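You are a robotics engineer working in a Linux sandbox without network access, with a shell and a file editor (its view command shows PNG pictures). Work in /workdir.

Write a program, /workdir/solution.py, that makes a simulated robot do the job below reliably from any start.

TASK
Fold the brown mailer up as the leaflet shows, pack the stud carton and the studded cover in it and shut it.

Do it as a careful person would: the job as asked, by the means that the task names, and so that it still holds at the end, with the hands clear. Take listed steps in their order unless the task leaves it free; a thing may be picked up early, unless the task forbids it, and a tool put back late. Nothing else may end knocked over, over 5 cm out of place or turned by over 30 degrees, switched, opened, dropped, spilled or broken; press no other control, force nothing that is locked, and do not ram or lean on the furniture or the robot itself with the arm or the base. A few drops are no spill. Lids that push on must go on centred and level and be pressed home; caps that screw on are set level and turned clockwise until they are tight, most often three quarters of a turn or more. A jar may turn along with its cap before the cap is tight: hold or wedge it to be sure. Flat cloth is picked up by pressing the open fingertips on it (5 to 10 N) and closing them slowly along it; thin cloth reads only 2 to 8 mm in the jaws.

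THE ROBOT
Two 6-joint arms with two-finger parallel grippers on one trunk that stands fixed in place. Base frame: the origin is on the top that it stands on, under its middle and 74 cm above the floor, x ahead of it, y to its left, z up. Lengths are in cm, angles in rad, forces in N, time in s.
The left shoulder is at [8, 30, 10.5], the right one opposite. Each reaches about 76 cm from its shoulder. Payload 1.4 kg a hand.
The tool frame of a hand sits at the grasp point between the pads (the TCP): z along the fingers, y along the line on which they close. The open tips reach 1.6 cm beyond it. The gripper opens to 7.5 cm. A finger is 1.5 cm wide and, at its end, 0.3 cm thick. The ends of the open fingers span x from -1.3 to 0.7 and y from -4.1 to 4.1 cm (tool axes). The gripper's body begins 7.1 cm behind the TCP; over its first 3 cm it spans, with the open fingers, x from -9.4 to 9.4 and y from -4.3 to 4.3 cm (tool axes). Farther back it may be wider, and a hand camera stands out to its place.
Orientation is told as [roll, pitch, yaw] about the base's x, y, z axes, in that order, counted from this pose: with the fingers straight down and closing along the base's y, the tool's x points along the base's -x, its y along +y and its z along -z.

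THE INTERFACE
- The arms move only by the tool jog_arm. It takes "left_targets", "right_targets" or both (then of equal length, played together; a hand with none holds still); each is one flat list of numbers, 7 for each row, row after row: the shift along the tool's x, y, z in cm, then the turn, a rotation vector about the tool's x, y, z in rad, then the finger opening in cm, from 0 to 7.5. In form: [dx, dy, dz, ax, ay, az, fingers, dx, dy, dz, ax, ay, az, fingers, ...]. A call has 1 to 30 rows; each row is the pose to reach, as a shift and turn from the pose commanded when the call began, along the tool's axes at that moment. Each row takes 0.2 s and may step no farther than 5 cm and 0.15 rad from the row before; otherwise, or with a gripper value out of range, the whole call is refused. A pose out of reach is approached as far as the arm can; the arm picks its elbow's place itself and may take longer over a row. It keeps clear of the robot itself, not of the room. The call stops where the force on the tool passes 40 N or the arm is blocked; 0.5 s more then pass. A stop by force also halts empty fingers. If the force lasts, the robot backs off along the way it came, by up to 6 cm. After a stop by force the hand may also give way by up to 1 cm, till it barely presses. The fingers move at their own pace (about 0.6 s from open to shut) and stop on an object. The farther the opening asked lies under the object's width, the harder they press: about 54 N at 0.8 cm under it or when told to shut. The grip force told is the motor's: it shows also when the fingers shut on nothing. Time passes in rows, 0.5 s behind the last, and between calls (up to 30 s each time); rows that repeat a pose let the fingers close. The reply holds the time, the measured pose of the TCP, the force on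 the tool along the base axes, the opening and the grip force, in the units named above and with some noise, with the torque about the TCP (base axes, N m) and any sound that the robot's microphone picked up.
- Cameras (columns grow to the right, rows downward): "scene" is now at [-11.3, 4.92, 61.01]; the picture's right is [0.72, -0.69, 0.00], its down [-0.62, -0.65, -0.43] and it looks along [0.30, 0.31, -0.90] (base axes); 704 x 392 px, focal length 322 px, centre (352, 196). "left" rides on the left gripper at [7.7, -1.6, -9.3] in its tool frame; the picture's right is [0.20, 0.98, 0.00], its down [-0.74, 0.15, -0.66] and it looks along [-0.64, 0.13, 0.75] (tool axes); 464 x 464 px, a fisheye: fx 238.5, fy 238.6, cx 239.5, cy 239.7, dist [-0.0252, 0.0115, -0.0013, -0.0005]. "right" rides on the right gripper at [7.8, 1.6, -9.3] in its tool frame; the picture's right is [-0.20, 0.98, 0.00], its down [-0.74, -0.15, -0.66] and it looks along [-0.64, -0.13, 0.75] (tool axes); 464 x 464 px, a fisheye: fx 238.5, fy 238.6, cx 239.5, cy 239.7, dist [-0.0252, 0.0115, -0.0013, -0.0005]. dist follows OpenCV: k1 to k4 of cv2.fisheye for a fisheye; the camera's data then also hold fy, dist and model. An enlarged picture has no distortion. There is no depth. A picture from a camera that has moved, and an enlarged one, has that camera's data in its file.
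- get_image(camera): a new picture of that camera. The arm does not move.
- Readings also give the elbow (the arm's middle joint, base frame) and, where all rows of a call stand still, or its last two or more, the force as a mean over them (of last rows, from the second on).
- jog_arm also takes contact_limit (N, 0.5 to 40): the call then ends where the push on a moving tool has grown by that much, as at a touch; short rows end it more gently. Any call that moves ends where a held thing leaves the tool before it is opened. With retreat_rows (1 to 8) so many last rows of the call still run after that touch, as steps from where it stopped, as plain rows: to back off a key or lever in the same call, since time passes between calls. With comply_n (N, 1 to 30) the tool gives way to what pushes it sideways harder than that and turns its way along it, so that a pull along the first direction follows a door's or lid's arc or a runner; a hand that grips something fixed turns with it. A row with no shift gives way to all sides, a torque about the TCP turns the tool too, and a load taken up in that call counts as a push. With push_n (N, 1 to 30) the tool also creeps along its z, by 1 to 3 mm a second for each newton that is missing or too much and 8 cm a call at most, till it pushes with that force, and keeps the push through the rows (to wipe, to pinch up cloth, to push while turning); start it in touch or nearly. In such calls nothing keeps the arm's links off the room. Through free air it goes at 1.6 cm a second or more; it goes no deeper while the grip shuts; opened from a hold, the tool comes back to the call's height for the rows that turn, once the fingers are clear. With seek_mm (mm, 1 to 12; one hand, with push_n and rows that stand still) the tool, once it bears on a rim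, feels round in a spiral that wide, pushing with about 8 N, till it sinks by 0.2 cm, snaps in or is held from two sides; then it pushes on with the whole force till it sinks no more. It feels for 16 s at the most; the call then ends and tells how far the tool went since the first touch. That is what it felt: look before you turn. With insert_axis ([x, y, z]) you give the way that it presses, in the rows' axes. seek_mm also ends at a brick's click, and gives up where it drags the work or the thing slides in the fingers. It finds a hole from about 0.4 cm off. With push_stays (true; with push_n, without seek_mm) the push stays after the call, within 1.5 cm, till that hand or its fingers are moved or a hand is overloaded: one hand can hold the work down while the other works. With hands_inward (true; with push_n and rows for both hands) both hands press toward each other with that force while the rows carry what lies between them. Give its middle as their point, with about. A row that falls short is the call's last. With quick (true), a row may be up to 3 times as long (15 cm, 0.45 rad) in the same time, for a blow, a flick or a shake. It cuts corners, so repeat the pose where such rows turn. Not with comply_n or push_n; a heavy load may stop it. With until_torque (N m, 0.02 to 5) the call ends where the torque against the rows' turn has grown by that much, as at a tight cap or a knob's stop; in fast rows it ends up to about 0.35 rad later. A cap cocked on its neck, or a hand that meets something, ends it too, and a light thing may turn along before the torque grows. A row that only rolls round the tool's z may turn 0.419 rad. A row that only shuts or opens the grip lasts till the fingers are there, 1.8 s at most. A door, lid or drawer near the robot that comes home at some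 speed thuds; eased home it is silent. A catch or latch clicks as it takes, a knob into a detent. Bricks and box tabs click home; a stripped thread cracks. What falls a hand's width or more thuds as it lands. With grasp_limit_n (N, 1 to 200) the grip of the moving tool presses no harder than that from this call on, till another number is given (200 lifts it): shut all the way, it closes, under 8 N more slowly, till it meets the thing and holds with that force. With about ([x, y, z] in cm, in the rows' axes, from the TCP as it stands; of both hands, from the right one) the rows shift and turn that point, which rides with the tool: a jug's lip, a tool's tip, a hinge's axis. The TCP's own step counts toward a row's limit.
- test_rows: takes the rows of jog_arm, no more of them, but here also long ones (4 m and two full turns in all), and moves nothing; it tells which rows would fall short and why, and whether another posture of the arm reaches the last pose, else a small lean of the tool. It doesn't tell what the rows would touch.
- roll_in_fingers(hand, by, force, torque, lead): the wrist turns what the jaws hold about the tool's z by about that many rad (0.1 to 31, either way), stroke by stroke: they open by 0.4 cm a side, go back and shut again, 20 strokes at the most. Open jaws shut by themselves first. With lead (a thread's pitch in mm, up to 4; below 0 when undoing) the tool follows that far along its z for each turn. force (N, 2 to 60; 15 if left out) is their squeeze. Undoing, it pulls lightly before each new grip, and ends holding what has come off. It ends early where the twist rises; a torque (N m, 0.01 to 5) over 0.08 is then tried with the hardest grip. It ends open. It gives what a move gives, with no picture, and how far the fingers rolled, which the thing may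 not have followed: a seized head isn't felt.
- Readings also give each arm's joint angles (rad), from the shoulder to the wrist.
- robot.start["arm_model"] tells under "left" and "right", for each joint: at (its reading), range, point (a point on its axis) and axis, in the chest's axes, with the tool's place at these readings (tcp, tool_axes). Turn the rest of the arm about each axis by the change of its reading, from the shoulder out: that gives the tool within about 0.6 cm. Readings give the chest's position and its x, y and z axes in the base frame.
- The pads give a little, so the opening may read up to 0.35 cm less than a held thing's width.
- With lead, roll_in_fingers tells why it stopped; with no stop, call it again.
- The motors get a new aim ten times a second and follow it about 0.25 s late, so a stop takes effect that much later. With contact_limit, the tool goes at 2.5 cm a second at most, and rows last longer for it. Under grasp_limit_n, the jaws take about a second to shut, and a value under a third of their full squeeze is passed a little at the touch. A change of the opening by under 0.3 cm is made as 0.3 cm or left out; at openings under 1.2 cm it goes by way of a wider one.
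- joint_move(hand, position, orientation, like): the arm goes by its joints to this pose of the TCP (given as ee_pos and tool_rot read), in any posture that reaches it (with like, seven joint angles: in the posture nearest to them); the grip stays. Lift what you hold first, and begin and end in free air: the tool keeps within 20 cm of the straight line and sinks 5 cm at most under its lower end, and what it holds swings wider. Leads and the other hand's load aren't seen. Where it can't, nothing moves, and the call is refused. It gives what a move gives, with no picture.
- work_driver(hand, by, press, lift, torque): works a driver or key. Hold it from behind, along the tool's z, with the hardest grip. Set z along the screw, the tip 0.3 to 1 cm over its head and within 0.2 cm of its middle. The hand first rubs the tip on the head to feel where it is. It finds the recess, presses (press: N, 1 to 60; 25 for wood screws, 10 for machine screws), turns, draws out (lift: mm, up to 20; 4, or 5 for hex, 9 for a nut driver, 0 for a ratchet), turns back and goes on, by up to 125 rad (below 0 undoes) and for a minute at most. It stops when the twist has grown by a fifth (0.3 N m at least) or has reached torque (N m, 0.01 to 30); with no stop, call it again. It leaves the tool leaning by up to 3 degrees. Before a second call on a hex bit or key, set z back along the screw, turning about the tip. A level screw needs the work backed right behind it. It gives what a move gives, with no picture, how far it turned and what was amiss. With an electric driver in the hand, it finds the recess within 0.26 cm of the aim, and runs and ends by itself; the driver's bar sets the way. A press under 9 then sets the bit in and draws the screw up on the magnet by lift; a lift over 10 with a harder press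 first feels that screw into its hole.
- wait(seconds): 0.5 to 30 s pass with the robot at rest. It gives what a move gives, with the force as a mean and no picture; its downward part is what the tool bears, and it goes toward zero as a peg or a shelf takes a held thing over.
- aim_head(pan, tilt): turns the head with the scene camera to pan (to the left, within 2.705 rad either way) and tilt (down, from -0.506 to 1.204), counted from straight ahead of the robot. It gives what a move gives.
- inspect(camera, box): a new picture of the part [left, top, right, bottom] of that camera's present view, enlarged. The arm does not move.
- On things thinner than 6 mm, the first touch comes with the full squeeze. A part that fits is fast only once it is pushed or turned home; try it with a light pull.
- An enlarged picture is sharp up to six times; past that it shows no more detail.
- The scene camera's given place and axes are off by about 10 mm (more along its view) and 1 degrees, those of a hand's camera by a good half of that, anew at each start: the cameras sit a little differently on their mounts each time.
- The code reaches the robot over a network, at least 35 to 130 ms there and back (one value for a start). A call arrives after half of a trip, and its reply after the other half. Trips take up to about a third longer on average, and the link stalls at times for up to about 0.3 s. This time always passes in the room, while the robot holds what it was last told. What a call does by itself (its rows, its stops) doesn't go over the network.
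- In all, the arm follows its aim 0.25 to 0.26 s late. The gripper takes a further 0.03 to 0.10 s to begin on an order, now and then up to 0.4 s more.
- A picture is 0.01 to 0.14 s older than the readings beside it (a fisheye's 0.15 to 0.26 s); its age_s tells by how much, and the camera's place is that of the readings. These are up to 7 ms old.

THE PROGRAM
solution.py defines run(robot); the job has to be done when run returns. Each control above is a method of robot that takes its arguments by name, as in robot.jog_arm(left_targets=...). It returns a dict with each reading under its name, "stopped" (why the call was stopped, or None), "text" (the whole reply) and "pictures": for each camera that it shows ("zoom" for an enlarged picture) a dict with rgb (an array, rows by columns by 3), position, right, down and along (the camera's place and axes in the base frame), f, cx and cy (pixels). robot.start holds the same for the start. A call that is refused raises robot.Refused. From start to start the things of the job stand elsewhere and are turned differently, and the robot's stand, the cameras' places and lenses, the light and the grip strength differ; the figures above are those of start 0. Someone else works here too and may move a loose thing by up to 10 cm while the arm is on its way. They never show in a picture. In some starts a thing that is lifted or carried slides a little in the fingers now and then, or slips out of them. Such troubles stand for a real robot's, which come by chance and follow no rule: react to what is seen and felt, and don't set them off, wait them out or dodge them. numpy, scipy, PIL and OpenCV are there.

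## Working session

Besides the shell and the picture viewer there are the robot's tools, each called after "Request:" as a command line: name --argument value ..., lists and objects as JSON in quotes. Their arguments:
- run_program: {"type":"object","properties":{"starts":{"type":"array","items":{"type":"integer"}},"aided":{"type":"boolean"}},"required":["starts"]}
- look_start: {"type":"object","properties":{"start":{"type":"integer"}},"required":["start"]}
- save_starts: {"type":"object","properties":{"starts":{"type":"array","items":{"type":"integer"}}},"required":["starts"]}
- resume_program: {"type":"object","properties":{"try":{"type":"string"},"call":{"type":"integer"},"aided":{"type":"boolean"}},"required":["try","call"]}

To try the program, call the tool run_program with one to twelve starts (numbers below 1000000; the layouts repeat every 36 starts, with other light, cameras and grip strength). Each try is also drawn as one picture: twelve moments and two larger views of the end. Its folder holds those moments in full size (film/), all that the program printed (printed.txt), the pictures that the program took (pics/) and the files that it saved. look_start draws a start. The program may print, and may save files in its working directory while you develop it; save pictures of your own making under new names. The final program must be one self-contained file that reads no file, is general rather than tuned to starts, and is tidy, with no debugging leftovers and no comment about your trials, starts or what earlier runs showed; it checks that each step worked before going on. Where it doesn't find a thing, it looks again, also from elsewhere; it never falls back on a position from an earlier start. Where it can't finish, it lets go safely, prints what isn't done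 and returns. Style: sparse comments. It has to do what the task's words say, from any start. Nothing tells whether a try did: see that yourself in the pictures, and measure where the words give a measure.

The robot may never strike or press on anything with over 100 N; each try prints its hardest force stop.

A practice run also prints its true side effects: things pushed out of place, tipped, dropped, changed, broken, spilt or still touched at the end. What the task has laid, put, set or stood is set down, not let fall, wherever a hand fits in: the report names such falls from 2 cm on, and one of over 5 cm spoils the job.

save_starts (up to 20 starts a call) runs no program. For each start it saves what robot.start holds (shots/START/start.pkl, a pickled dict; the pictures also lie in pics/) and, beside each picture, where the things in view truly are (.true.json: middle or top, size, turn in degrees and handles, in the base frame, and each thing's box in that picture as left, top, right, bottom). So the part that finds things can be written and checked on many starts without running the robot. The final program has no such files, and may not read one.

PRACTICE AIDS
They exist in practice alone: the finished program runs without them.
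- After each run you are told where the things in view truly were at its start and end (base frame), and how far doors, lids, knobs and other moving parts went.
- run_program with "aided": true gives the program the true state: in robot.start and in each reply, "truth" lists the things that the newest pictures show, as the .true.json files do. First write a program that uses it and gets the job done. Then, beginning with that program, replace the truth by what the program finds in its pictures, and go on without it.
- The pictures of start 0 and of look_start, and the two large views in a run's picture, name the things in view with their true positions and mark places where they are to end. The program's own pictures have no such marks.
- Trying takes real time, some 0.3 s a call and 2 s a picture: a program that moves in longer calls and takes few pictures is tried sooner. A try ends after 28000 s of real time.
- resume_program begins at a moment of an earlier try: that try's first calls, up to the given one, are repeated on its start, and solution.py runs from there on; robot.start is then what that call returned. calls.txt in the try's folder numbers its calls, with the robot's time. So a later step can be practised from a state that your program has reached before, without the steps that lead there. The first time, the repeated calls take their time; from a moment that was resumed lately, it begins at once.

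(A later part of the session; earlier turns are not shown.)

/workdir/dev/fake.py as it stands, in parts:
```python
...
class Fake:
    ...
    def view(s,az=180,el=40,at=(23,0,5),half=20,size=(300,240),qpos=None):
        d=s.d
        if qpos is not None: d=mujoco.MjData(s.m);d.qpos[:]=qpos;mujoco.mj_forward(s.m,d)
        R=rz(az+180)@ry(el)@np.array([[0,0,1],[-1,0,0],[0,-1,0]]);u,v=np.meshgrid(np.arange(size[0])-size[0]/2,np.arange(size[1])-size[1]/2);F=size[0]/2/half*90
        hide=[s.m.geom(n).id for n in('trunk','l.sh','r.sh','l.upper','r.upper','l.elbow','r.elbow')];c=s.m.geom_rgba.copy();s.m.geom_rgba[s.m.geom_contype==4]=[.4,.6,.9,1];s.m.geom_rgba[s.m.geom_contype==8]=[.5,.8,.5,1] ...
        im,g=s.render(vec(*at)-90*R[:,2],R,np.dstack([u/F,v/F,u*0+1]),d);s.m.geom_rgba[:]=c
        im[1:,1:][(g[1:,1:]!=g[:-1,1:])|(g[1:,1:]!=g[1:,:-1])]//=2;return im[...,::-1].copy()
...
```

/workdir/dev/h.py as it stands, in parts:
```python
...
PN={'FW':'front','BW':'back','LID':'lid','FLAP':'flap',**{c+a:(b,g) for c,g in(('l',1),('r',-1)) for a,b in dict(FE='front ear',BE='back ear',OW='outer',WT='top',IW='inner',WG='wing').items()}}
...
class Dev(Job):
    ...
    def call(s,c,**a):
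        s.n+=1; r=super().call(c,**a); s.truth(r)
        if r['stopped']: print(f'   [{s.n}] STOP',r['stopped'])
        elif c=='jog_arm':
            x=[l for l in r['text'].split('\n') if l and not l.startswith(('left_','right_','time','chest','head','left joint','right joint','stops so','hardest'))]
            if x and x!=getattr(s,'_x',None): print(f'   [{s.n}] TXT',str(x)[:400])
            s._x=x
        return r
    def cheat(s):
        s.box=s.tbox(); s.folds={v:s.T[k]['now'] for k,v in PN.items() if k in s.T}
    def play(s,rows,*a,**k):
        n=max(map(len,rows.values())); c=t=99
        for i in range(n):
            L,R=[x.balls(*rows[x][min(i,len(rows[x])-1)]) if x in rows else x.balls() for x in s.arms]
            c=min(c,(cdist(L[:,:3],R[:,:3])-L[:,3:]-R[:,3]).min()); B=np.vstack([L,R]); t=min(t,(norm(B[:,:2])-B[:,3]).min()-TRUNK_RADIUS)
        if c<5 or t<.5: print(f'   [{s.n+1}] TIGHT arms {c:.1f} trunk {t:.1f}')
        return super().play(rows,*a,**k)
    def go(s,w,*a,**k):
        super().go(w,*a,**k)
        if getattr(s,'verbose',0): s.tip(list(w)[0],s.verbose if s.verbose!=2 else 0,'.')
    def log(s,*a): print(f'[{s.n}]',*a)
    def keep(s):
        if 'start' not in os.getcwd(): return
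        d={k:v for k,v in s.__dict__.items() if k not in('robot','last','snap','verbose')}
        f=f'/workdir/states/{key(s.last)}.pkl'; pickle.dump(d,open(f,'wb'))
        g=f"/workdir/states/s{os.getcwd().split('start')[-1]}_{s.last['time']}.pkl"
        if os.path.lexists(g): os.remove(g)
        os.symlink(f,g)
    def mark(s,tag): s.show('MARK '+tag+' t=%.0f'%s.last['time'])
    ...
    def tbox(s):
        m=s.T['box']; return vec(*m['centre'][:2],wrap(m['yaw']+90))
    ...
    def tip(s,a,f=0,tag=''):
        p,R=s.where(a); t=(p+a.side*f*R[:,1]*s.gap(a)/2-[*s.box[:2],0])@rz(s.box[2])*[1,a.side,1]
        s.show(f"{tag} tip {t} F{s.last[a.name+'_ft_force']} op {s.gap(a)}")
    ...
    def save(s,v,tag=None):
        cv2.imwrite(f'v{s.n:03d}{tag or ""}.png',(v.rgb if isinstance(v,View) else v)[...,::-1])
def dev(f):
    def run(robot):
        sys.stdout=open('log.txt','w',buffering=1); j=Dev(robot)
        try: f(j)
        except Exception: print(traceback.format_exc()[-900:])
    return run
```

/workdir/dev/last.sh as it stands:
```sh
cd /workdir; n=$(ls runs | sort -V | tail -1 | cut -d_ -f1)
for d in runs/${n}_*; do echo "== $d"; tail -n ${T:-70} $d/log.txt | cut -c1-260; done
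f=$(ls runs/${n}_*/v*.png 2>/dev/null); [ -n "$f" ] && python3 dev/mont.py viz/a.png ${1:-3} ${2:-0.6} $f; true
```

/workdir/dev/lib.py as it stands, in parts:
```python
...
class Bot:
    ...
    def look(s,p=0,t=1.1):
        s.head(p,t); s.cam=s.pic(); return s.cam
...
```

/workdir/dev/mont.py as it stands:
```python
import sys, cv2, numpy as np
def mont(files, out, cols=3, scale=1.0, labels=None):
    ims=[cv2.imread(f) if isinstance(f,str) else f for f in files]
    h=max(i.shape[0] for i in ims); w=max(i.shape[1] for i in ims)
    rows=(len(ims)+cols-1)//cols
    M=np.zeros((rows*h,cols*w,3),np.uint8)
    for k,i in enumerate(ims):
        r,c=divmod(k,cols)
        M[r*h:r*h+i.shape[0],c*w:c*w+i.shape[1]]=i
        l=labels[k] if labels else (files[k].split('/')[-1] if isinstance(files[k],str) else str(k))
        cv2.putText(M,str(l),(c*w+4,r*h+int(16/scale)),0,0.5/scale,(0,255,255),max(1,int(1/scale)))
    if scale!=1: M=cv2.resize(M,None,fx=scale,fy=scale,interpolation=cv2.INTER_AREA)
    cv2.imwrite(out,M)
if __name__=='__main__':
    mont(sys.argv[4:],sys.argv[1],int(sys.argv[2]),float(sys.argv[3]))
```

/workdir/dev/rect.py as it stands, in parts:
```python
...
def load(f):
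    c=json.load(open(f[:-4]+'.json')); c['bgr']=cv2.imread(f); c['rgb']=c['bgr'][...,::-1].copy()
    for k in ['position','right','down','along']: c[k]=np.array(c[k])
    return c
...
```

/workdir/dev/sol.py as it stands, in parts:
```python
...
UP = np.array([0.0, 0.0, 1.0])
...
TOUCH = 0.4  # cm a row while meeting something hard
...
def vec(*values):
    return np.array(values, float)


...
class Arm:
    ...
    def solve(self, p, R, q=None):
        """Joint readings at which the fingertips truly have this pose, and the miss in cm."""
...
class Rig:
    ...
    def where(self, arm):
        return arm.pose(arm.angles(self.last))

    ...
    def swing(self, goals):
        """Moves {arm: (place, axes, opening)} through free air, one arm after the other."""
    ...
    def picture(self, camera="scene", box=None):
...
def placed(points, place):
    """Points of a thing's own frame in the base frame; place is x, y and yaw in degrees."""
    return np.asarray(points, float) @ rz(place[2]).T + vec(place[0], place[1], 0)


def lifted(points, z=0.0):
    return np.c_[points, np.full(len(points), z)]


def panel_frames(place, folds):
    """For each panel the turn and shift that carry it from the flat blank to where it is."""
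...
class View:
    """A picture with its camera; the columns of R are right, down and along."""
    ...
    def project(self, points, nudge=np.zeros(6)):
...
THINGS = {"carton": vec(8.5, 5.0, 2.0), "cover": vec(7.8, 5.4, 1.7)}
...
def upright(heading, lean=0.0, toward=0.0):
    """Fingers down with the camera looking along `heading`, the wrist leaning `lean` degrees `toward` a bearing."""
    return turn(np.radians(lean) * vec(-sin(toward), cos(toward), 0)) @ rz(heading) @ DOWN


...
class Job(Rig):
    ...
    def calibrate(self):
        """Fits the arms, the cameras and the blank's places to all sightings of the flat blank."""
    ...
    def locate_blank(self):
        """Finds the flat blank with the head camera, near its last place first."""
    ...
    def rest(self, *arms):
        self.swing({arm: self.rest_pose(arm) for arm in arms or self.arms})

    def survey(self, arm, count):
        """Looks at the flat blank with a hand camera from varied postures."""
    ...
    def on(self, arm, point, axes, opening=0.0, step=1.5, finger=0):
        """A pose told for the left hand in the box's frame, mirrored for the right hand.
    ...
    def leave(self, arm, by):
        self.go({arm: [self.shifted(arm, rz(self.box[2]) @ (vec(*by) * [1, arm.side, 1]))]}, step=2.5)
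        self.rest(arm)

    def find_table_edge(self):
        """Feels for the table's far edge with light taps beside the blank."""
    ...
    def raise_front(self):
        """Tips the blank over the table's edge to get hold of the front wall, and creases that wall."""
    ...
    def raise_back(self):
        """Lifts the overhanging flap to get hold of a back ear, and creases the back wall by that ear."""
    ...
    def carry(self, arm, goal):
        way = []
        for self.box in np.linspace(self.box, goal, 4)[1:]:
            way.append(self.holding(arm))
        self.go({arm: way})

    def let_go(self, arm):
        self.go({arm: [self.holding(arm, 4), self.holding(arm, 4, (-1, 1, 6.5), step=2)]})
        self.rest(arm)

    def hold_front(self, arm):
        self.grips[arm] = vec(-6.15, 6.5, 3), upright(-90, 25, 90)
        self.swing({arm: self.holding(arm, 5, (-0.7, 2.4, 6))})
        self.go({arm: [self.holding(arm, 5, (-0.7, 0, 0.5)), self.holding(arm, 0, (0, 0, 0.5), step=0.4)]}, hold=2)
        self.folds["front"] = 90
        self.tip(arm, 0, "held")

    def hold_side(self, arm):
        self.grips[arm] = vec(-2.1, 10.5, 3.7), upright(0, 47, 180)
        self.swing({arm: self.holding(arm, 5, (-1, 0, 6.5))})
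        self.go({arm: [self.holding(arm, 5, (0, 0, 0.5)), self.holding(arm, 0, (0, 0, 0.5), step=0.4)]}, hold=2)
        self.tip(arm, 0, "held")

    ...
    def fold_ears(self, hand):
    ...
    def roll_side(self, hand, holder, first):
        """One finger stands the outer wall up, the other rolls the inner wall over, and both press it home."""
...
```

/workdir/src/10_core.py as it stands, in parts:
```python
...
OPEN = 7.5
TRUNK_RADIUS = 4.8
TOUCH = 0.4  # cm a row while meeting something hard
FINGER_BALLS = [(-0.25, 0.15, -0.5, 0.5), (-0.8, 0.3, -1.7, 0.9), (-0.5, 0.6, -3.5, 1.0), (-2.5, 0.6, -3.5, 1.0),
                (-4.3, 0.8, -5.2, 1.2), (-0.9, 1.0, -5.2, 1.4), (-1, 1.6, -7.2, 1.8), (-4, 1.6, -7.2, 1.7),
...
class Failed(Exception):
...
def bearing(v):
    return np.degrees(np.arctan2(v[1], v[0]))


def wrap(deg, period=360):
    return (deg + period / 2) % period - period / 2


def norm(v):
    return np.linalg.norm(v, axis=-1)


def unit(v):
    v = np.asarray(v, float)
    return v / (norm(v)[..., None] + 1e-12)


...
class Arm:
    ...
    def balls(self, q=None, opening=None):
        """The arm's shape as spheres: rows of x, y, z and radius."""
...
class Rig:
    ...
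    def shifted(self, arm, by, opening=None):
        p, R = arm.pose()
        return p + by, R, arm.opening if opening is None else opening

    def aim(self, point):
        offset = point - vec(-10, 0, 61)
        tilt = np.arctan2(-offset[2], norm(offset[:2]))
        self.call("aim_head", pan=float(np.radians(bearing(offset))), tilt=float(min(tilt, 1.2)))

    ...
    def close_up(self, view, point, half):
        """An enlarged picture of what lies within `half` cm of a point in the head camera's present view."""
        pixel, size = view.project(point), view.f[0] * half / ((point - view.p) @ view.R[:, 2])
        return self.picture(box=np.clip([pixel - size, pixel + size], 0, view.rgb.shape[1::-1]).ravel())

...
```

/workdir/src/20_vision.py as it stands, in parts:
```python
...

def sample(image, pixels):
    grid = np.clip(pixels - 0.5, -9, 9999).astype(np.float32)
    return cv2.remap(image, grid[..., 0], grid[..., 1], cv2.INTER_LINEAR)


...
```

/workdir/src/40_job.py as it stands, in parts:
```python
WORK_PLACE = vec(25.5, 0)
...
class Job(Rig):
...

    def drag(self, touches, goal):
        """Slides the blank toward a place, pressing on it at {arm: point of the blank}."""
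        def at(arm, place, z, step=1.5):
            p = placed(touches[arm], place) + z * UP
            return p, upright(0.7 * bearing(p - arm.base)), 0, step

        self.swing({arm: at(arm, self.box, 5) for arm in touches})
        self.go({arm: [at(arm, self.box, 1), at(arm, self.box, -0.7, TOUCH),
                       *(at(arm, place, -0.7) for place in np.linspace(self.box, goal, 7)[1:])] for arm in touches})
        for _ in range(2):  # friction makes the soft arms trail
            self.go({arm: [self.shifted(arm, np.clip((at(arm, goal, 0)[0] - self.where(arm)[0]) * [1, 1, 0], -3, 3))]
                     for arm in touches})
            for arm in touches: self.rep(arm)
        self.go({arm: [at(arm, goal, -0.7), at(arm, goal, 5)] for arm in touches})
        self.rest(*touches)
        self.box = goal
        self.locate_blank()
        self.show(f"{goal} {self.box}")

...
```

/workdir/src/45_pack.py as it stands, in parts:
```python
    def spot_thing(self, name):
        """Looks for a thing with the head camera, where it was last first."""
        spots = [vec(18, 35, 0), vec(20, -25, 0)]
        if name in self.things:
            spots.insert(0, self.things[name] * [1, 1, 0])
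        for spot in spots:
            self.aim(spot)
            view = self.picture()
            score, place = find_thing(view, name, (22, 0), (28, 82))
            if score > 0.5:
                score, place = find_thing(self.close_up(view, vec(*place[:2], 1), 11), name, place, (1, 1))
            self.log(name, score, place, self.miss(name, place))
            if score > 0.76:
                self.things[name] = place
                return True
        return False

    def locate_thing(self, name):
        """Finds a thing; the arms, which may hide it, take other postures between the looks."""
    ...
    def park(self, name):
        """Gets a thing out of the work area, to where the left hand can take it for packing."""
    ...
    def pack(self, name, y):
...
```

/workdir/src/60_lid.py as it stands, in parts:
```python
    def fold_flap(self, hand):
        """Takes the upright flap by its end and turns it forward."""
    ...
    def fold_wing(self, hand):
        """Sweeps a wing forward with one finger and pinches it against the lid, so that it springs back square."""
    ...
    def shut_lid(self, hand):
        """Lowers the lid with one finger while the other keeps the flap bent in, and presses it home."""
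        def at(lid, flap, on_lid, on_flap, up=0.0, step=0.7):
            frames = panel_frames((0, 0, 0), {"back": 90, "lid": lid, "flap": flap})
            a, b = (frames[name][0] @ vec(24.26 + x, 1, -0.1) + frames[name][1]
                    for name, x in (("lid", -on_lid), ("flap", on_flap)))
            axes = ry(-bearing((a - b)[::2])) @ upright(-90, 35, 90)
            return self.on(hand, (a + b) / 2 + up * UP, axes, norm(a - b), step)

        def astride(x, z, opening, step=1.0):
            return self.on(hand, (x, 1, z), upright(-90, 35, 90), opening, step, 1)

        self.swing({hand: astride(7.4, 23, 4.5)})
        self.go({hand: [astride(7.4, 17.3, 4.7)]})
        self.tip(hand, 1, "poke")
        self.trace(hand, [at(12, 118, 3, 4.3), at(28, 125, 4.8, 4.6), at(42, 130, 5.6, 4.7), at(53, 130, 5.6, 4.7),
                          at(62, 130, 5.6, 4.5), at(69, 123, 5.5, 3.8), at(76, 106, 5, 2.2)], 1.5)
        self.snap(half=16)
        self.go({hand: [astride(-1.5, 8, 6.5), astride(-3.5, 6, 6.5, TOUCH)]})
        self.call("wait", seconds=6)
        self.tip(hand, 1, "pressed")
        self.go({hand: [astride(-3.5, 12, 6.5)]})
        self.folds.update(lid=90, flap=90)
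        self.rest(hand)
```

```bash
cd /workdir; cat > solution.py <<'E'
import sys; sys.path.insert(0,'/workdir/dev')
from h import *
def main(j):
    L,R=j.arms
    j.rest(); j.locate_blank(); j.survey(L,5); j.calibrate(); j.mark(f'{j.box}')
    sg=1
    for pt,d,op,st,lean in [((0,0,0),.7,0,1.5,0),((0,0,0),1.5,0,1.5,0),((0,0,0),2.5,0,1.5,0),((0,0,0),3.5,0,1.5,0),((0,0,0),1.5,0,.4,0),((0,0,0),1.5,0,4,0),((0,0,0),1.5,5,1.5,0),((0,0,0),2.5,5,1.5,0),((0,0,0),1.5,0,1.5,25),((0,0,0),1.5,0,1.5,-25),
                       ((9.3,-7,0),1.5,0,1.5,0),((9.3,-7,0),2.5,0,1.5,0),((0,-14,0),1.5,0,1.5,0),((0,-14,0),2.5,0,1.5,0)]:
        j.picture(); b0=j.tbox(); p=placed(pt,b0); A=upright(-40,lean,140)
        D=vec(0,8*sg,0); sg=-sg
        j.swing({L:(p+4*UP,A,op)})
        j.go({L:[(p+UP,A,op),(p-d*UP,A,op,TOUCH)]}); t0=j.where(L)[0]; F=j.last['left_ft_force']
        j.go({L:[(p-d*UP+D,A,op,st)]}); t1=j.where(L)[0]; F1=j.last['left_ft_force']; b1=j.tbox()
        j.go({L:[(p+4*UP+D,A,op)]})
        j.log(pt,d,op,st,lean,'z %.2f'%t0[2],'finger',t1-t0,'card',placed(pt,b1)-p,'after',placed(pt,j.tbox())-p,F,F1)
    j.mark('end')
run=dev(main)
E
python3 - <<'E'
import json,glob
for s in range(36):
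    T={}
    for f in glob.glob(f'/workdir/shots/{s}/pics/*.true.json'):
        d=json.load(open(f)); d=d if isinstance(d,list) else d.get('things',d)
        for t in d: T[t['name']]=t
    g=lambda n:(str([round(x) for x in T[n]['centre'][:2]])+' %d'%T[n]['yaw']) if n in T else '?'
    print(s,g('brown mailer'),g('stud carton'),g('studded cover'),end=' | ' if s%2==0 else '\n')
E
```

```text
0 [20, 2] 77 [19, 47] 67 [2, 53] -77 | 1 [22, -21] 79 [30, 9] -151 [23, 30] 40
2 [26, -18] 121 [22, 22] -54 [28, 9] -57 | 3 [24, -16] 67 [19, 36] 60 [22, 14] 98
4 [23, 9] 63 [27, 38] -33 [10, 48] 165 | 5 [27, -17] 60 [22, 13] -66 [34, 16] -45
6 [28, -24] 91 [7, 10] -171 [19, 19] 89 | 7 [24, -25] 126 [22, 25] -105 [10, 10] 144
8 [27, 20] 83 [5, 58] 126 [10, 47] -170 | 9 [19, -11] -158 [27, 32] -154 [16, 13] 127
10 [17, 3] 125 [26, 35] -15 [19, 45] -97 | 11 [21, -22] 105 [30, 4] -123 [14, 15] 114
12 [28, 10] 94 [18, 71] 103 [22, 43] -146 | 13 [22, 1] 79 [9, 61] -2 [19, 37] -129
14 [34, -28] 125 [19, 11] -136 [28, -2] -30 | 15 [30, -30] 101 [19, 23] -130 [35, 13] -165
16 [26, -26] 73 [16, 17] -74 [27, 13] -78 | 17 [34, -29] 98 [31, 12] -49 [27, 24] 31
18 [27, -19] 60 [36, 32] -72 [22, 21] -74 | 19 [22, 20] 104 [25, 51] 153 [7, 62] 128
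20 [22, -16] 58 [30, 27] 173 [16, 19] -136 | 21 [28, 21] 64 [6, 66] 6 [30, 55] 9
22 [25, -23] 114 [27, 26] 107 [14, 10] 82 | 23 [24, 22] 123 [28, 61] -171 [3, 64] 138
24 [23, -37] 115 [23, 6] -138 [0, -18] 25 | 25 [21, 2] 63 [24, 33] -125 [-1, 46] 129
26 [26, -22] 127 [26, 30] 88 [15, 20] 20 | 27 [25, -16] 67 [34, 16] 52 [11, 14] -47
28 [25, -32] 78 [16, 15] 56 [25, 1] 128 | 29 [25, -26] 101 [31, 15] -111 [28, 30] -13
30 [24, 22] 72 [11, 60] 43 [35, 64] -11 | 31 [22, 10] 119 [11, 49] -80 [27, 45] -156
32 [24, 22] 62 [17, 57] -139 [2, 56] -2 | 33 [26, -24] 65 [12, -1] -62 [19, 13] 156
34 [26, -32] 97 [22, 20] 139 [10, -11] -130 | 35 [20, 11] 74 [12, 67] -95 [17, 44] -65
```

Request:
run_program --starts '[13,8]' --aided true

```text
start 13: the program ran to its end; ended at 98 s after 67 calls; force stops 0; side effects: none; picture: runs/062_start13/film.png
truly, at the start (base frame, cm): brown mailer middle [21.8, 1.4, 0.2], turned 79.0 degrees; stud carton middle [9.1, 60.9, 1.0], turned -2.0 degrees; brown mailer inside top [21.4, 1.5, 0.3], turned 79.0 degrees; studded cover middle [19.3, 36.6, 0.9], turned -129.0 degrees; brown mailer left front ear middle [28.2, -13.3, 0.2], turned to -0.0 degrees (shut 90.0, open 0.0); brown mailer left inner wall middle [17.9, -18.8, 0.2], turned to 0.0 degrees (shut 90.0, open 0.0); brown mailer left wall top middle [18.6, -15.6, 0.2], turned to 0.0 degrees (shut 90.0, open 0.0); brown mailer left outer wall middle [19.2, -12.2, 0.2], turned to 0.0 degrees (shut 90.0, open 0.0); brown mailer front wall middle [30.8, -0.3, 0.2], turned to 0.0 degrees (shut 90.0, open 0.0); brown mailer left back ear middle [10.4, -9.9, 0.2], turned to 0.0 degrees (shut 90.0, open 0.0); brown mailer right inner wall middle [25.6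, 21.7, 0.2], turned to 0.0 degrees (shut 90.0, open 0.0); brown mailer back wall middle [12.7, 3.1, 0.2], turned to -0.0 degrees (shut 90.0, open 0.0); brown mailer right front ear middle [33.2, 12.7, 0.2], turned to -0.0 degrees (shut 90.0, open 0.0); brown mailer right wall top middle [25.0, 18.4, 0.2], turned to 0.0 degrees (shut 90.0, open 0.0)
truly, at the end (base frame, cm): brown mailer middle [24.5, 1.8, 0.2], turned 79.0 degrees; stud carton middle [9.1, 60.9, 1.0], turned -2.0 degrees; brown mailer inside top [24.1, 1.9, 0.3], turned 79.0 degrees; studded cover middle [19.3, 36.6, 0.9], turned -129.0 degrees; brown mailer back wall middle [15.4, 3.5, 0.2], turned to 0.0 degrees (shut 90.0, open 0.0); brown mailer right outer wall middle [27.1, 15.4, 0.2], turned to 0.1 degrees (shut 90.0, open 0.0); brown mailer right back ear middle [18.1, 16.5, 0.2], turned to 0.3 degrees (shut 90.0, open 0.0); brown mailer front wall middle [33.5, 0.0, 0.2], turned to 0.2 degrees (shut 90.0, open 0.0); brown mailer right wall top middle [27.7, 18.8, 0.2], turned to 0.0 degrees (shut 90.0, open 0.0); brown mailer right front ear middle [35.9, 13.1, 0.2], turned to 0.0 degrees (shut 90.0, open 0.0); brown mailer lid middle [6.5, 5.2, 0.2], turned to -0.0 degrees (shut 90.0, open 0.0); brown mailer right inner wall middle [28.4, 22.0, 0.2], turned to 0.0 degrees (shut 90.0, open 0.0); brown mailer right lid wing middle [8.7, 17.0, 0.2], turned to 0.0 degrees (shut 90.0, open 0.0); brown mailer left outer wall middle [21.8, -11.9, 0.2], turned to 0.0 degrees (shut 90.0, open 0.0); brown mailer left back ear middle [13.0, -9.5, 0.2], turned to 0.3 degrees (shut 90.0, open 0.0); brown mailer left front ear middle [30.9, -12.9, 0.2], turned to 0.3 degrees (shut 90.0, open 0.0)
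truly, parts that move: brown mailer left front ear turns from 90 (shut) to 0 (open) degrees: -0 at the start, -0 to 0.3 on the way, 0.3 at the end; brown mailer left inner wall turns from 90 (shut) to 0 (open) degrees: 0 at the start, 0 to 0 on the way, 0 at the end; brown mailer left wall top turns from 90 (shut) to 0 (open) degrees: 0 at the start, 0 to 0 on the way, 0 at the end; brown mailer left outer wall turns from 90 (shut) to 0 (open) degrees: 0 at the start, 0 to 0.6 on the way, 0 at the end; brown mailer front wall turns from 90 (shut) to 0 (open) degrees: 0 at the start, 0 to 0.2 on the way, 0.2 at the end; brown mailer left back ear turns from 90 (shut) to 0 (open) degrees: 0 at the start, 0 to 0.3 on the way, 0.3 at the end; brown mailer right inner wall turns from 90 (shut) to 0 (open) degrees: 0 at the start, 0 to 0 on the way, 0 at the end; brown mailer back wall turns from 90 (shut) to 0 (open) degrees: -0 at the start, -0 to 0.1 on the way, 0 at the end

start 8: the program ran to its end; ended at 25 s after 19 calls; force stops 0; side effects: none; picture: runs/062_start8/film.png
truly, at the start (base frame, cm): brown mailer middle [26.9, 20.3, 0.2], turned 83.0 degrees; stud carton middle [5.1, 57.8, 1.0], turned 126.0 degrees; brown mailer inside top [26.5, 20.4, 0.3], turned 83.0 degrees; studded cover middle [9.7, 46.7, 0.9], turned -170.0 degrees; brown mailer right front ear middle [37.5, 32.3, 0.2], turned to -0.0 degrees (shut 90.0, open 0.0); brown mailer front wall middle [36.0, 19.2, 0.2], turned to 0.0 degrees (shut 90.0, open 0.0); brown mailer right outer wall middle [28.6, 34.1, 0.2], turned to 0.0 degrees (shut 90.0, open 0.0); brown mailer right wall top middle [29.0, 37.5, 0.2], turned to 0.0 degrees (shut 90.0, open 0.0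); brown mailer right inner wall middle [29.4, 40.8, 0.2], turned to 0.0 degrees (shut 90.0, open 0.0); brown mailer right back ear middle [19.5, 34.6, 0.2], turned to 0.0 degrees (shut 90.0, open 0.0); brown mailer back wall middle [17.8, 21.4, 0.2], turned to -0.0 degrees (shut 90.0, open 0.0); brown mailer left front ear middle [34.3, 6.1, 0.2], turned to -0.0 degrees (shut 90.0, open 0.0); brown mailer left outer wall middle [25.2, 6.5, 0.2], turned to 0.0 degrees (shut 90.0, open 0.0); brown mailer left wall top middle [24.8, 3.2, 0.2], turned to 0.0 degrees (shut 90.0, open 0.0); brown mailer left back ear middle [16.3, 8.3, 0.2], turned to 0.0 degrees (shut 90.0, open 0.0); brown mailer lid middle [8.8, 22.5, 0.2], turned to -0.0 degrees (shut 90.0, open 0.0)
truly, at the end (base frame, cm): brown mailer middle [26.9, 20.3, 0.2], turned 83.0 degrees; stud carton middle [5.1, 57.8, 1.0], turned 126.0 degrees; brown mailer inside top [26.5, 20.4, 0.3], turned 83.0 degrees; studded cover middle [9.7, 46.7, 0.9], turned -170.0 degrees; brown mailer right outer wall middle [28.6, 34.1, 0.2], turned to 0.0 degrees (shut 90.0, open 0.0); brown mailer right wall top middle [29.0, 37.5, 0.2], turned to 0.0 degrees (shut 90.0, open 0.0); brown mailer right back ear middle [19.5, 34.6, 0.2], turned to 0.0 degrees (shut 90.0, open 0.0); brown mailer right front ear middle [37.5, 32.3, 0.2], turned to -0.0 degrees (shut 90.0, open 0.0); brown mailer right inner wall middle [29.4, 40.8, 0.2], turned to 0.0 degrees (shut 90.0, open 0.0); brown mailer back wall middle [17.8, 21.4, 0.2], turned to -0.0 degrees (shut 90.0, open 0.0); brown mailer front wall middle [36.0, 19.2, 0.2], turned to 0.0 degrees (shut 90.0, open 0.0); brown mailer right lid wing middle [10.1, 34.4, 0.2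], turned to 0.0 degrees (shut 90.0, open 0.0); brown mailer lid middle [8.8, 22.5, 0.2], turned to -0.0 degrees (shut 90.0, open 0.0); brown mailer left outer wall middle [25.2, 6.5, 0.2], turned to 0.0 degrees (shut 90.0, open 0.0); brown mailer left back ear middle [16.3, 8.3, 0.2], turned to 0.0 degrees (shut 90.0, open 0.0); brown mailer left front ear middle [34.3, 6.1, 0.2], turned to -0.0 degrees (shut 90.0, open 0.0)
truly, parts that move: brown mailer right front ear turns from 90 (shut) to 0 (open) degrees: -0 at the start, -0 to -0 on the way, -0 at the end; brown mailer front wall turns from 90 (shut) to 0 (open) degrees: 0 at the start, 0 to 0 on the way, 0 at the end; brown mailer right outer wall turns from 90 (shut) to 0 (open) degrees: 0 at the start, 0 to 0 on the way, 0 at the end; brown mailer right wall top turns from 90 (shut) to 0 (open) degrees: 0 at the start, 0 to 0 on the way, 0 at the end; brown mailer right inner wall turns from 90 (shut) to 0 (open) degrees: 0 at the start, 0 to 0 on the way, 0 at the end; brown mailer right back ear turns from 90 (shut) to 0 (open) degrees: 0 at the start, 0 to 0 on the way, 0 at the end; brown mailer back wall turns from 90 (shut) to 0 (open) degrees: -0 at the start, -0 to -0 on the way, -0 at the end; brown mailer left front ear turns from 90 (shut) to 0 (open) degrees: -0 at the start, -0 to -0 on the way, -0 at the end
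```

```bash
cd /workdir; sh dev/last.sh 2 1
```

```text
== runs/062_start13
[4] blank 0.9252335254362725 [ 22.   1. 171.]
[21] MARK [ 21.79   1.13 169.07] t=31 box [ 21.8   1.4 169. ]  
[26] (0, 0, 0) 0.7 0 1.5 0 z 0.37 finger [0.96 5.08 0.04] card [0.7 3.6 0. ] after [0.6 3.7 0. ] [2.5, -2.4, 9.2] [1.1, -5.9, 6.4]
[31] (0, 0, 0) 1.5 0 1.5 0 z 0.32 finger [-0.18 -4.76  0.11] card [-0.2 -3.8  0. ] after [-0.2 -4.2  0. ] [1.8, -1.2, 15.6] [-1.1, 9.6, 3.5]
[36] (0, 0, 0) 2.5 0 1.5 0 z 0.27 finger [0.6  2.   0.11] card [0.6 1.3 0. ] after [0.6 2.9 0. ] [2.8, -1.6, 18.8] [-2.0, -5.0, 14.4]
[41] (0, 0, 0) 3.5 0 1.5 0 z 0.21 finger [-0.24 -2.22  0.18] card [-0.3 -1.5  0. ] after [-0.2 -3.4  0. ] [1.9, 0.5, 26.3] [1.0, 9.1, 15.5]
[46] (0, 0, 0) 1.5 0 0.4 0 z 0.32 finger [0.82 3.72 0.06] card [0.7 2.5 0. ] after [0.6 2.8 0. ] [1.8, -3.5, 14.4] [-0.7, -7.1, 10.5]
[51] (0, 0, 0) 1.5 0 4 0 z 0.30 finger [-0.21 -4.87  0.16] card [-0.2 -3.8  0. ] after [-0.1 -4.2  0. ] [1.8, -1.8, 14.0] [-1.4, 8.6, 4.8]
[56] (0, 0, 0) 1.5 5 1.5 0 z 0.38 finger [1.06 3.8  0.21] card [1.  2.6 0. ] after [1.  2.9 0. ] [1.2, -4.0, 12.6] [1.2, -7.6, 10.2]
[61] (0, 0, 0) 2.5 5 1.5 0 z 0.28 finger [-0.38 -4.16  0.33] card [-0.4 -3.1  0. ] after [-0.3 -4.   0. ] [2.5, -2.8, 18.0] [-1.8, 8.3, 12.3]
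[66] (0, 0, 0) 1.5 0 1.5 25 z 0.63 finger [1.17 4.06 0.12] card [1.  2.8 0. ] after [0.7 3.9 0. ] [-2.5, 3.0, 18.4] [-1.1, -5.1, 6.0]
Traceback (most recent call last):
  File "/workdir/dev/h.py", line 89, in run
    try: f(j)
         ~^^^
  File "solution.py", line 11, in main
    j.swing({L:(p+4*UP,A,op)})
    ~~~~~~~^^^^^^^^^^^^^^^^^^^
  File "/workdir/dev/sol.py", line 300, in swing
    raise Failed(f"the {arm.name} arm cannot reach {np.round(p, 1)}")
sol.Failed: the left arm cannot reach [24.5  1.8  4. ]

== runs/062_start8
[4] blank 1.113103988055429 [ 28.  22. 174.]
Traceback (most recent call last):
  File "/workdir/dev/h.py", line 89, in run
    try: f(j)
         ~^^^
  File "solution.py", line 5, in main
    j.rest(); j.locate_blank(); j.survey(L,5); j.calibrate(); j.mark(f'{j.box}')
                                ~~~~~~~~^^^^^
  File "/workdir/dev/sol.py", line 682, in survey
    self.go({arm: [self.shifted(arm, 2 * UP)]})
    ~~~~~~~^^^^^^^^^^^^^^^^^^^^^^^^^^^^^^^^^^^^
  File "/workdir/dev/h.py", line 51, in go
    super().go(w,*a,**k)
    ~~~~~~~~~~^^^^^^^^^^
  File "/workdir/dev/sol.py", line 249, in go
    rows[arm] += zip(arm.line(q, goal, count), np.linspace(opening, goal[2], count + 1)[1:])
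                     ~~~~~~~~^^^^^^^^^^^^^^^^
  File "/workdir/dev/sol.py", line 173, in line
    raise Failed(f"the {self.name} arm cannot reach {np.round(goal[0], 1)}")
sol.Failed: the left arm cannot reach [27.4 29.9 13.1]
```

```bash
cd /workdir; ls runs/059_start13/pics | head; cat dev/mont.py; cat > /tmp/m.py <<'E'
import sys; sys.path.insert(0,'/workdir/dev')
from h import *
from mont import mont
ims=[]
for s in range(0,36):
    st=pickle.load(open(f'/workdir/shots/{s}/start.pkl','rb')); v=View(st['pictures']['scene'],'scene',st)
    im=v.rgb[...,::-1].copy(); im[v.card>.5]=(0,0,255); im[(v.card>.25)&(v.card<=.5)]=(0,255,0); ims.append(im)
mont(ims,'/workdir/viz/a.png',6,.36,[str(i) for i in range(36)])
E
python3 /tmp/m.py
```

```text
452_scene.json
452_scene.png
481_scene.json
481_scene.png
482_zoom.json
482_zoom.png
494_zoom.json
494_zoom.png
504_zoom.json
504_zoom.png
import sys, cv2, numpy as np
def mont(files, out, cols=3, scale=1.0, labels=None):
    ims=[cv2.imread(f) if isinstance(f,str) else f for f in files]
    h=max(i.shape[0] for i in ims); w=max(i.shape[1] for i in ims)
    rows=(len(ims)+cols-1)//cols
    M=np.zeros((rows*h,cols*w,3),np.uint8)
    for k,i in enumerate(ims):
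        r,c=divmod(k,cols)
        M[r*h:r*h+i.shape[0],c*w:c*w+i.shape[1]]=i
        l=labels[k] if labels else (files[k].split('/')[-1] if isinstance(files[k],str) else str(k))
        cv2.putText(M,str(l),(c*w+4,r*h+int(16/scale)),0,0.5/scale,(0,255,255),max(1,int(1/scale)))
    if scale!=1: M=cv2.resize(M,None,fx=scale,fy=scale,interpolation=cv2.INTER_AREA)
    cv2.imwrite(out,M)
if __name__=='__main__':
    mont(sys.argv[4:],sys.argv[1],int(sys.argv[2]),float(sys.argv[3]))
```

View /workdir/viz/a.png

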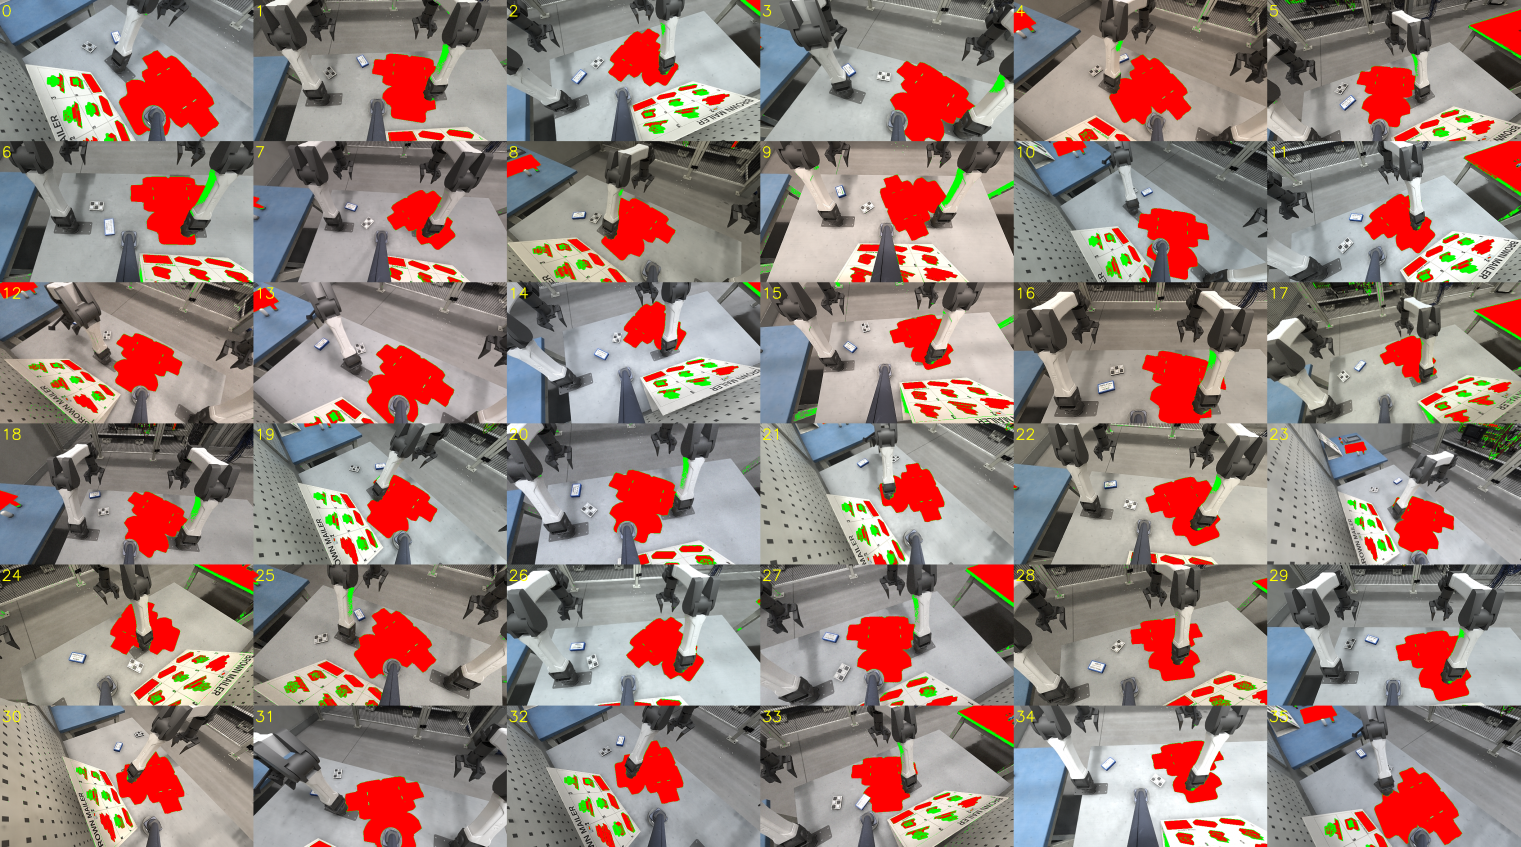

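```bash
cd /workdir; cat > src/25_fit.py <<'E'


def silhouette(view, place, folds):
    """The pixels that the box covers in a view."""
    image, frames = np.zeros(view.light.shape, np.uint8), panel_frames(place, folds)
    for name, (*_, outline) in PANELS.items():
        R, t = frames[name]
        pixels = view.project(np.vstack([lifted(outline), lifted(outline, THICK)]) @ R.T + t) - 0.5
        cv2.fillConvexPoly(image, cv2.convexHull(np.int32(16 * pixels)), 1, shift=4)
    return np.float32(image)


def fit_box(view, clear, place, folds, loose):
    """Fits the box's place and its loose creases {name: spread in degrees} to the card in the clear pixels.

    Returns the share of the box's area that stays unexplained, the place and the folds.
    """
    scale, firmness = np.r_[1, 1, 3, [4] * len(loose)], np.r_[0.02, 0.02, 0.02, 4 / vec(*loose.values())]

    def state(x):
        x = x * scale
        return place + x[:3], {**folds, **{name: folds.get(name, 0) + turned for name, turned in zip(loose, x[3:])}}

    def misses(x, blur):
        image = (silhouette(view, *state(x)) - seen) * clear
        return cv2.GaussianBlur(cv2.resize(image, None, fx=0.25, fy=0.25, interpolation=cv2.INTER_AREA), (0, 0), blur).ravel()

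    seen, x = np.clip(view.warmth / 0.2 - 0.8, 0, 1), np.zeros(len(scale))
    inside = cv2.morphologyEx(np.uint8(seen > 0.5), cv2.MORPH_CLOSE, np.ones((5, 5), np.uint8))
    cv2.drawContours(inside, cv2.findContours(inside, cv2.RETR_EXTERNAL, cv2.CHAIN_APPROX_SIMPLE)[0], -1, 1, -1)
    seen = np.float32(inside)
    for blur in np.repeat([8, 4, 2, 1], 4):
        miss = misses(x, blur)
        J = np.array([misses(x + step, blur) - misses(x - step, blur) for step in 0.1 * blur * np.eye(len(x))]) / (0.2 * blur)
        x -= np.clip(np.linalg.solve(J @ J.T + np.diag(firmness ** 2 + 0.5), J @ miss + firmness ** 2 * x), -3, 3)
    return np.abs(misses(x, 1)).mean() / silhouette(view, *state(x)).mean(), *state(x)
E
cat runs/059_start13/pics/482_zoom.json; ls runs/04*_start13/pics/*zoom.png runs/05*_start13/pics/*zoom.png | awk -F/ '{printf "%s/%s ", substr($2,1,3), substr($4,1,3)}'; ls states | grep s13 | sort -t_ -k2 -n | tr '\n' ' ' | cut -c1-600
```

```text
{"position": [-8.51, 0.0, 61.61], "right": [-0.0001, -1.0, 0.0], "down": [-0.8619, 0.0001, -0.5071], "along": [0.5071, 0.0, -0.8619], "f": 768.1, "cx": 277.7, "cy": 207.0, "age_s": 0.034}041/196 041/199 041/201 041/206 041/218 041/224 041/237 041/242 042/213 042/216 042/227 042/232 043/246 043/250 043/255 044/264 044/267 044/272 044/278 044/281 044/283 044/288 045/285 048/294 048/319 049/310 050/301 052/293 052/298 052/308 053/314 054/326 054/332 054/335 055/345 056/316 056/319 056/322 056/325 056/328 056/335 056/340 056/358 056/361 056/381 056/384 058/361 058/370 058/390 058/393 058/411 058/414 058/417 058/420 058/423 058/426 058/431 058/434 058/437 058/442 058/445 058/448 059/482 059/494 059/504 059/510 s13_31.4.pkl s13_57.7.pkl s13_269.2.pkl s13_285.9.pkl s13_299.8.pkl s13_302.0.pkl s13_310.9.pkl s13_336.2.pkl s13_353.9.pkl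 s13_354.0.pkl s13_358.2.pkl s13_358.6.pkl s13_376.2.pkl s13_381.8.pkl s13_399.9.pkl s13_402.7.pkl s13_417.7.pkl s13_448.2.pkl s13_504.3.pkl s13_508.2.pkl s13_511.9.pkl s13_515.3.pkl s13_517.3.pkl s13_523.7.pkl s13_529.3.pkl s13_533.0.pkl s13_535.3.pkl s13_537.5.pkl s13_537.8.pkl s13_538.3.pkl s13_539.3.pkl s13_540.4.pkl s13_540.5.pkl s13_540.9.pkl s13_541.0.pkl s13_541.6.pkl s13_542.8.pkl s13_543.6.pkl s13_544.4.pkl s13_546.3.pkl s13_547.5.pkl s13_547.8.pkl s13_549.7.pkl 
```

```bash
cd /workdir; python3 - <<'E'
import re
def sub(f,a,b,n=1):
    s=open(f).read(); assert a in s,(f,a); open(f,'w').write(s.replace(a,b) if n==0 else s.replace(a,b,n))
s=open('src/40_job.py').read()
i=s.index('    def drag(self'); 
s=s[:i]+'''    def look(self, *guesses):
        """Follows the box with the head camera. Each guess holds creases as they may be now; the best one wins."""
        def fit(guess):
            folds = {**self.folds, **guess}
            loose = {name: 40 if name in guess else 6 for name in [*guess, "front", "back", "lid", "flap"] if name in folds}
            return fit_box(view, clear, self.box, folds, loose)

        middle = placed((4, 0, 2), self.box)
        self.aim(middle)
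        view = self.close_up(self.picture(), middle, 34)
        clear = view.clear_of(np.vstack([self.left.balls(), self.right.balls(), TRUNK_BALLS]))
        self.seen = view, clear
        misfit, self.box, self.folds = min(map(fit, guesses or [{}]), key=lambda result: result[0])
        return misfit

    def drag(self, touches, goal):
        """Slides the blank to a place, pressing lightly on it at {arm: point of the blank}."""
        def at(arm, place, by, step=1.5):
            p = placed(touches[arm], place)
            return p + by, upright(0.7 * bearing(p - arm.base)), 0, step

        self.swing({arm: at(arm, self.box, 5 * UP) for arm in touches})
        self.go({arm: [at(arm, self.box, 1.3 * UP), at(arm, self.box, -0.7 * UP, TOUCH)] for arm in touches})
        lead = {arm: (self.where(arm)[0][2] - 0.5) * UP for arm in touches}
        self.go({arm: [at(arm, self.box, lead[arm])] for arm in touches})
        count = int(norm((goal - self.box) * [1, 1, 0.26]) / 4) + 2
        for place in [*np.linspace(self.box, goal, count)[1:], goal, goal]:
            self.go({arm: [at(arm, place, lead[arm])] for arm in touches})
            for arm in touches:  # friction makes the soft arms trail
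                short = placed(touches[arm], place) - self.where(arm)[0]
                lead[arm] = np.clip(lead[arm] + 0.8 * short * [1, 1, 0], -4, 4)
            self.log('   ', place, self.tbox(), *lead.values(), *(self.last[a.name + '_ft_force'][2] for a in touches))
        self.go({arm: [at(arm, goal, 0.3 * lead[arm]), at(arm, goal, 5 * UP)] for arm in touches})
        self.box = goal
        self.rest(*touches)
        self.look()

    def square_blank(self, goal):
        """Brings the blank between the arms, lid away. Strokes overshoot by what the fingers bend."""
        spots = [vec(x, y, 0) * side for x, y in [(9.3, 12.3), (0, 14.5), (-9.3, 12.3)] for side in (1, -1)]
        for _ in range(16):
            x, y, yaw = self.box
            swing = wrap(-yaw - 100) + 100
            shift = goal - self.box[:2]
            if norm(shift) < 1.3 and abs(swing) < 5:
                return
            if norm(shift) > 5:
                shift[1] *= shift[0] < 4  # first out from the leaflet's foot
                self.drag({self.left if y > 0 else self.right: (4, 0, 0)}, self.box + [*(shift + unit(shift)), 0])
                continue
            swing = np.clip(swing + np.clip(swing, -4, 4), -100, 100)
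            spot = min(spots, key=lambda p: abs(wrap(bearing(p) + yaw + 0.2 * swing - 90)))
            begin = wrap(bearing(spot) + yaw - 90)
            self.drag({arm: arm.side * spot for arm in self.arms},
                      self.box + [*(shift + 0.5 * unit(shift)), np.clip(swing, -72 - begin, 72 - begin)])
        raise Failed("the mailer could not be laid square")
'''
s=s.replace("        self.go({arm: [self.shifted(arm, 2 * UP)]})\n","")
open('src/40_job.py','w').write(s)
sub('src/10_core.py','TRUNK_RADIUS = 4.8\n','TRUNK_RADIUS = 4.8\nTRUNK_BALLS = np.array([(0, 0, z, 4.0) for z in range(0, 40, 3)])\n')
sub('src/20_vision.py','''

def sample(''','''
    def clear_of(self, balls):
        """The pixels that these spheres do not hide."""
        clear = np.ones(self.light.shape, np.float32)
        for ball, pixel in zip(balls, self.project(balls[:, :3])):
            offset = ball[:3] - self.p
            size = self.f[0] * (ball[3] + 0.7) * norm(offset) / max(offset @ self.R[:, 2], 10) ** 2
            cv2.circle(clear, np.int32(np.clip(pixel, -9999, 9999)), int(size), 0, -1)
        return clear


def sample(''')
sub('src/25_fit.py','''    seen, x = np.clip(view.warmth / 0.2 - 0.8, 0, 1), np.zeros(len(scale))
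    inside = cv2.morphologyEx(np.uint8(seen > 0.5), cv2.MORPH_CLOSE, np.ones((5, 5), np.uint8))
    cv2.drawContours(inside, cv2.findContours(inside, cv2.RETR_EXTERNAL, cv2.CHAIN_APPROX_SIMPLE)[0], -1, 1, -1)
    seen = np.float32(inside)
''','''    seen, x = np.uint8(cv2.blur(view.warmth, (3, 3)) > 0.28), np.zeros(len(scale))
    cv2.drawContours(seen, cv2.findContours(seen, cv2.RETR_EXTERNAL, cv2.CHAIN_APPROX_SIMPLE)[0], -1, 1, -1)
''')
sub('src/45_pack.py','''            if score > 0.76:
''','''            expected = name in self.things and norm((place - self.things[name])[:2]) < 2.5
            if score > (0.58 if expected else 0.76):
''')
s=open('src/60_lid.py').read()
i=s.index("        self.go({hand: [astride(-1.5, 8, 6.5)")
s=s[:i]+'''        self.go({hand: [astride(-0.5, 8, 7), astride(-1, 6.3, 7, TOUCH)]})
        self.call("wait", seconds=4)
        self.tip(hand, 1, "pressed")
        self.go({hand: [astride(-1, 15, 7, 2)]})
        self.folds.update(lid=60, flap=65)
        self.rest(hand)

    def press_lid(self, hand):
        def at(z, step=1.5):
            return self.on(hand, (-3.8, 0, z), upright(-40, 15, 140), 0, step)

        self.swing({hand: at(11.5)})
        self.go({hand: [at(8), at(4.9, TOUCH)]})
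        self.call("wait", seconds=5)
        self.tip(hand, 0, "home")
        self.go({hand: [at(11.5)]})
        self.rest(hand)
'''
open('src/60_lid.py','w').write(s)
sub('dev/h.py','''    def play(s''','''    def look(s,*g):
        b0,f0=s.box,dict(s.folds); t=time.process_time(); m=super().look(*g); v,c=s.__dict__.pop('seen')
        tf={n:s.T[k]['now'] for k,n in PN.items() if k in s.T}; e=s.box-s.tbox(); e[2]=wrap(e[2])
        im=v.rgb.copy(); cv2.drawContours(im,cv2.findContours(np.uint8(silhouette(v,s.box,s.folds)),1,1)[0],-1,(0,255,0)); s.save(im,'L')
        pickle.dump(dict(data=dict(rgb=v.rgb,position=v.p,right=v.R[:,0],down=v.R[:,1],along=v.R[:,2],f=v.f[0],cx=v.centre[0],cy=v.centre[1]),clear=c>0,b0=b0,f0=f0,g=g,tb=s.tbox(),tf=tf),open(f'look{s.n:03d}.pkl','wb'))
        NP={n:k for k,n in PN.items()}
        s.log('LOOK %.3f'%m,'err',e,'moved',s.box-b0,' '.join(f'{NP[n]}={a:.0f}/{tf.get(n,0):.0f}' for n,a in s.folds.items() if a!=f0.get(n)),'%.1fs'%(time.process_time()-t)); s.keep()
        if getattr(s,'help',0) and (norm(e[:2])>1.2 or abs(e[2])>4): s.cheat(); print('   CHEAT')
        return m
    def play(s''')
E
cat > solution.py <<'E'
import sys; sys.path.insert(0,'/workdir/dev')
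from h import *
def main(j):
    L,R=j.arms; j.help=1; j.snap=lambda *a,**k:None
    j.rest(); j.locate_blank()
    for a in j.arms: j.survey(a,5)
    j.calibrate(); j.mark(f'{j.box} {len(j.sightings)}')
    for n in THINGS: j.locate_thing(n)
    for n in sorted(THINGS,key=lambda n:-j.things[n][1]): j.park(n)
    j.mark('parked'); j.look()
    j.square_blank(WORK_PLACE); j.locate_blank()
    for a in j.arms: j.survey(a,7)
    j.calibrate(); j.mark(f'{j.box} {len(j.sightings)} {j.res[42:].std():.2f}')
    j.edge=j.find_table_edge(); j.log('edge',j.edge)
    j.square_blank(vec(min(28,j.edge-9.5),1.5)); j.mark('square')
    j.raise_front(); j.look({'front':83},{'front':10}); j.mark('front')
    j.raise_back(); j.look({'back':82},{'back':10}); j.mark('back')
    j.hold_front(L); j.carry(L,vec(27,7,8)); j.look(); j.fold_ears(R); j.rest(R); j.carry(L,vec(27,-7,-8)); j.let_go(L); j.look(); j.mark('ears R')
    j.hold_front(R); j.carry(R,vec(27,-7,-8)); j.look(); j.fold_ears(L); j.rest(L); j.look(); j.mark('ears L')
    j.roll_side(L,R,True); j.leave(R,(4,5,0)); j.carry(L,vec(27,7,8)); j.look(); j.mark('side L')
    j.roll_side(R,L,False); j.let_go(L); j.carry(R,vec(28,-4,0)); j.let_go(R); j.look(); j.mark('side R')
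    j.pack('carton',-3.9); j.pack('cover',3.9); j.look(); j.mark('packed')
    j.hold_side(L); j.carry(L,vec(28,6,-6)); j.look(); j.fold_wing(R); j.rest(R); j.let_go(L); j.look(); j.mark('right')
    j.hold_side(R); j.carry(R,vec(28,-6,6)); j.look(); j.fold_flap(L); j.fold_wing(L); j.let_go(R); j.look(); j.mark('left')
    j.shut_lid(L); j.look({'lid':84,'flap':95},{'lid':60,'flap':63}); j.press_lid(L); j.look(); j.mark('done')
run=dev(main)
E
cp solution.py dev/s_all.py; python3 -c "import solution"
```

```text
(no output)
```

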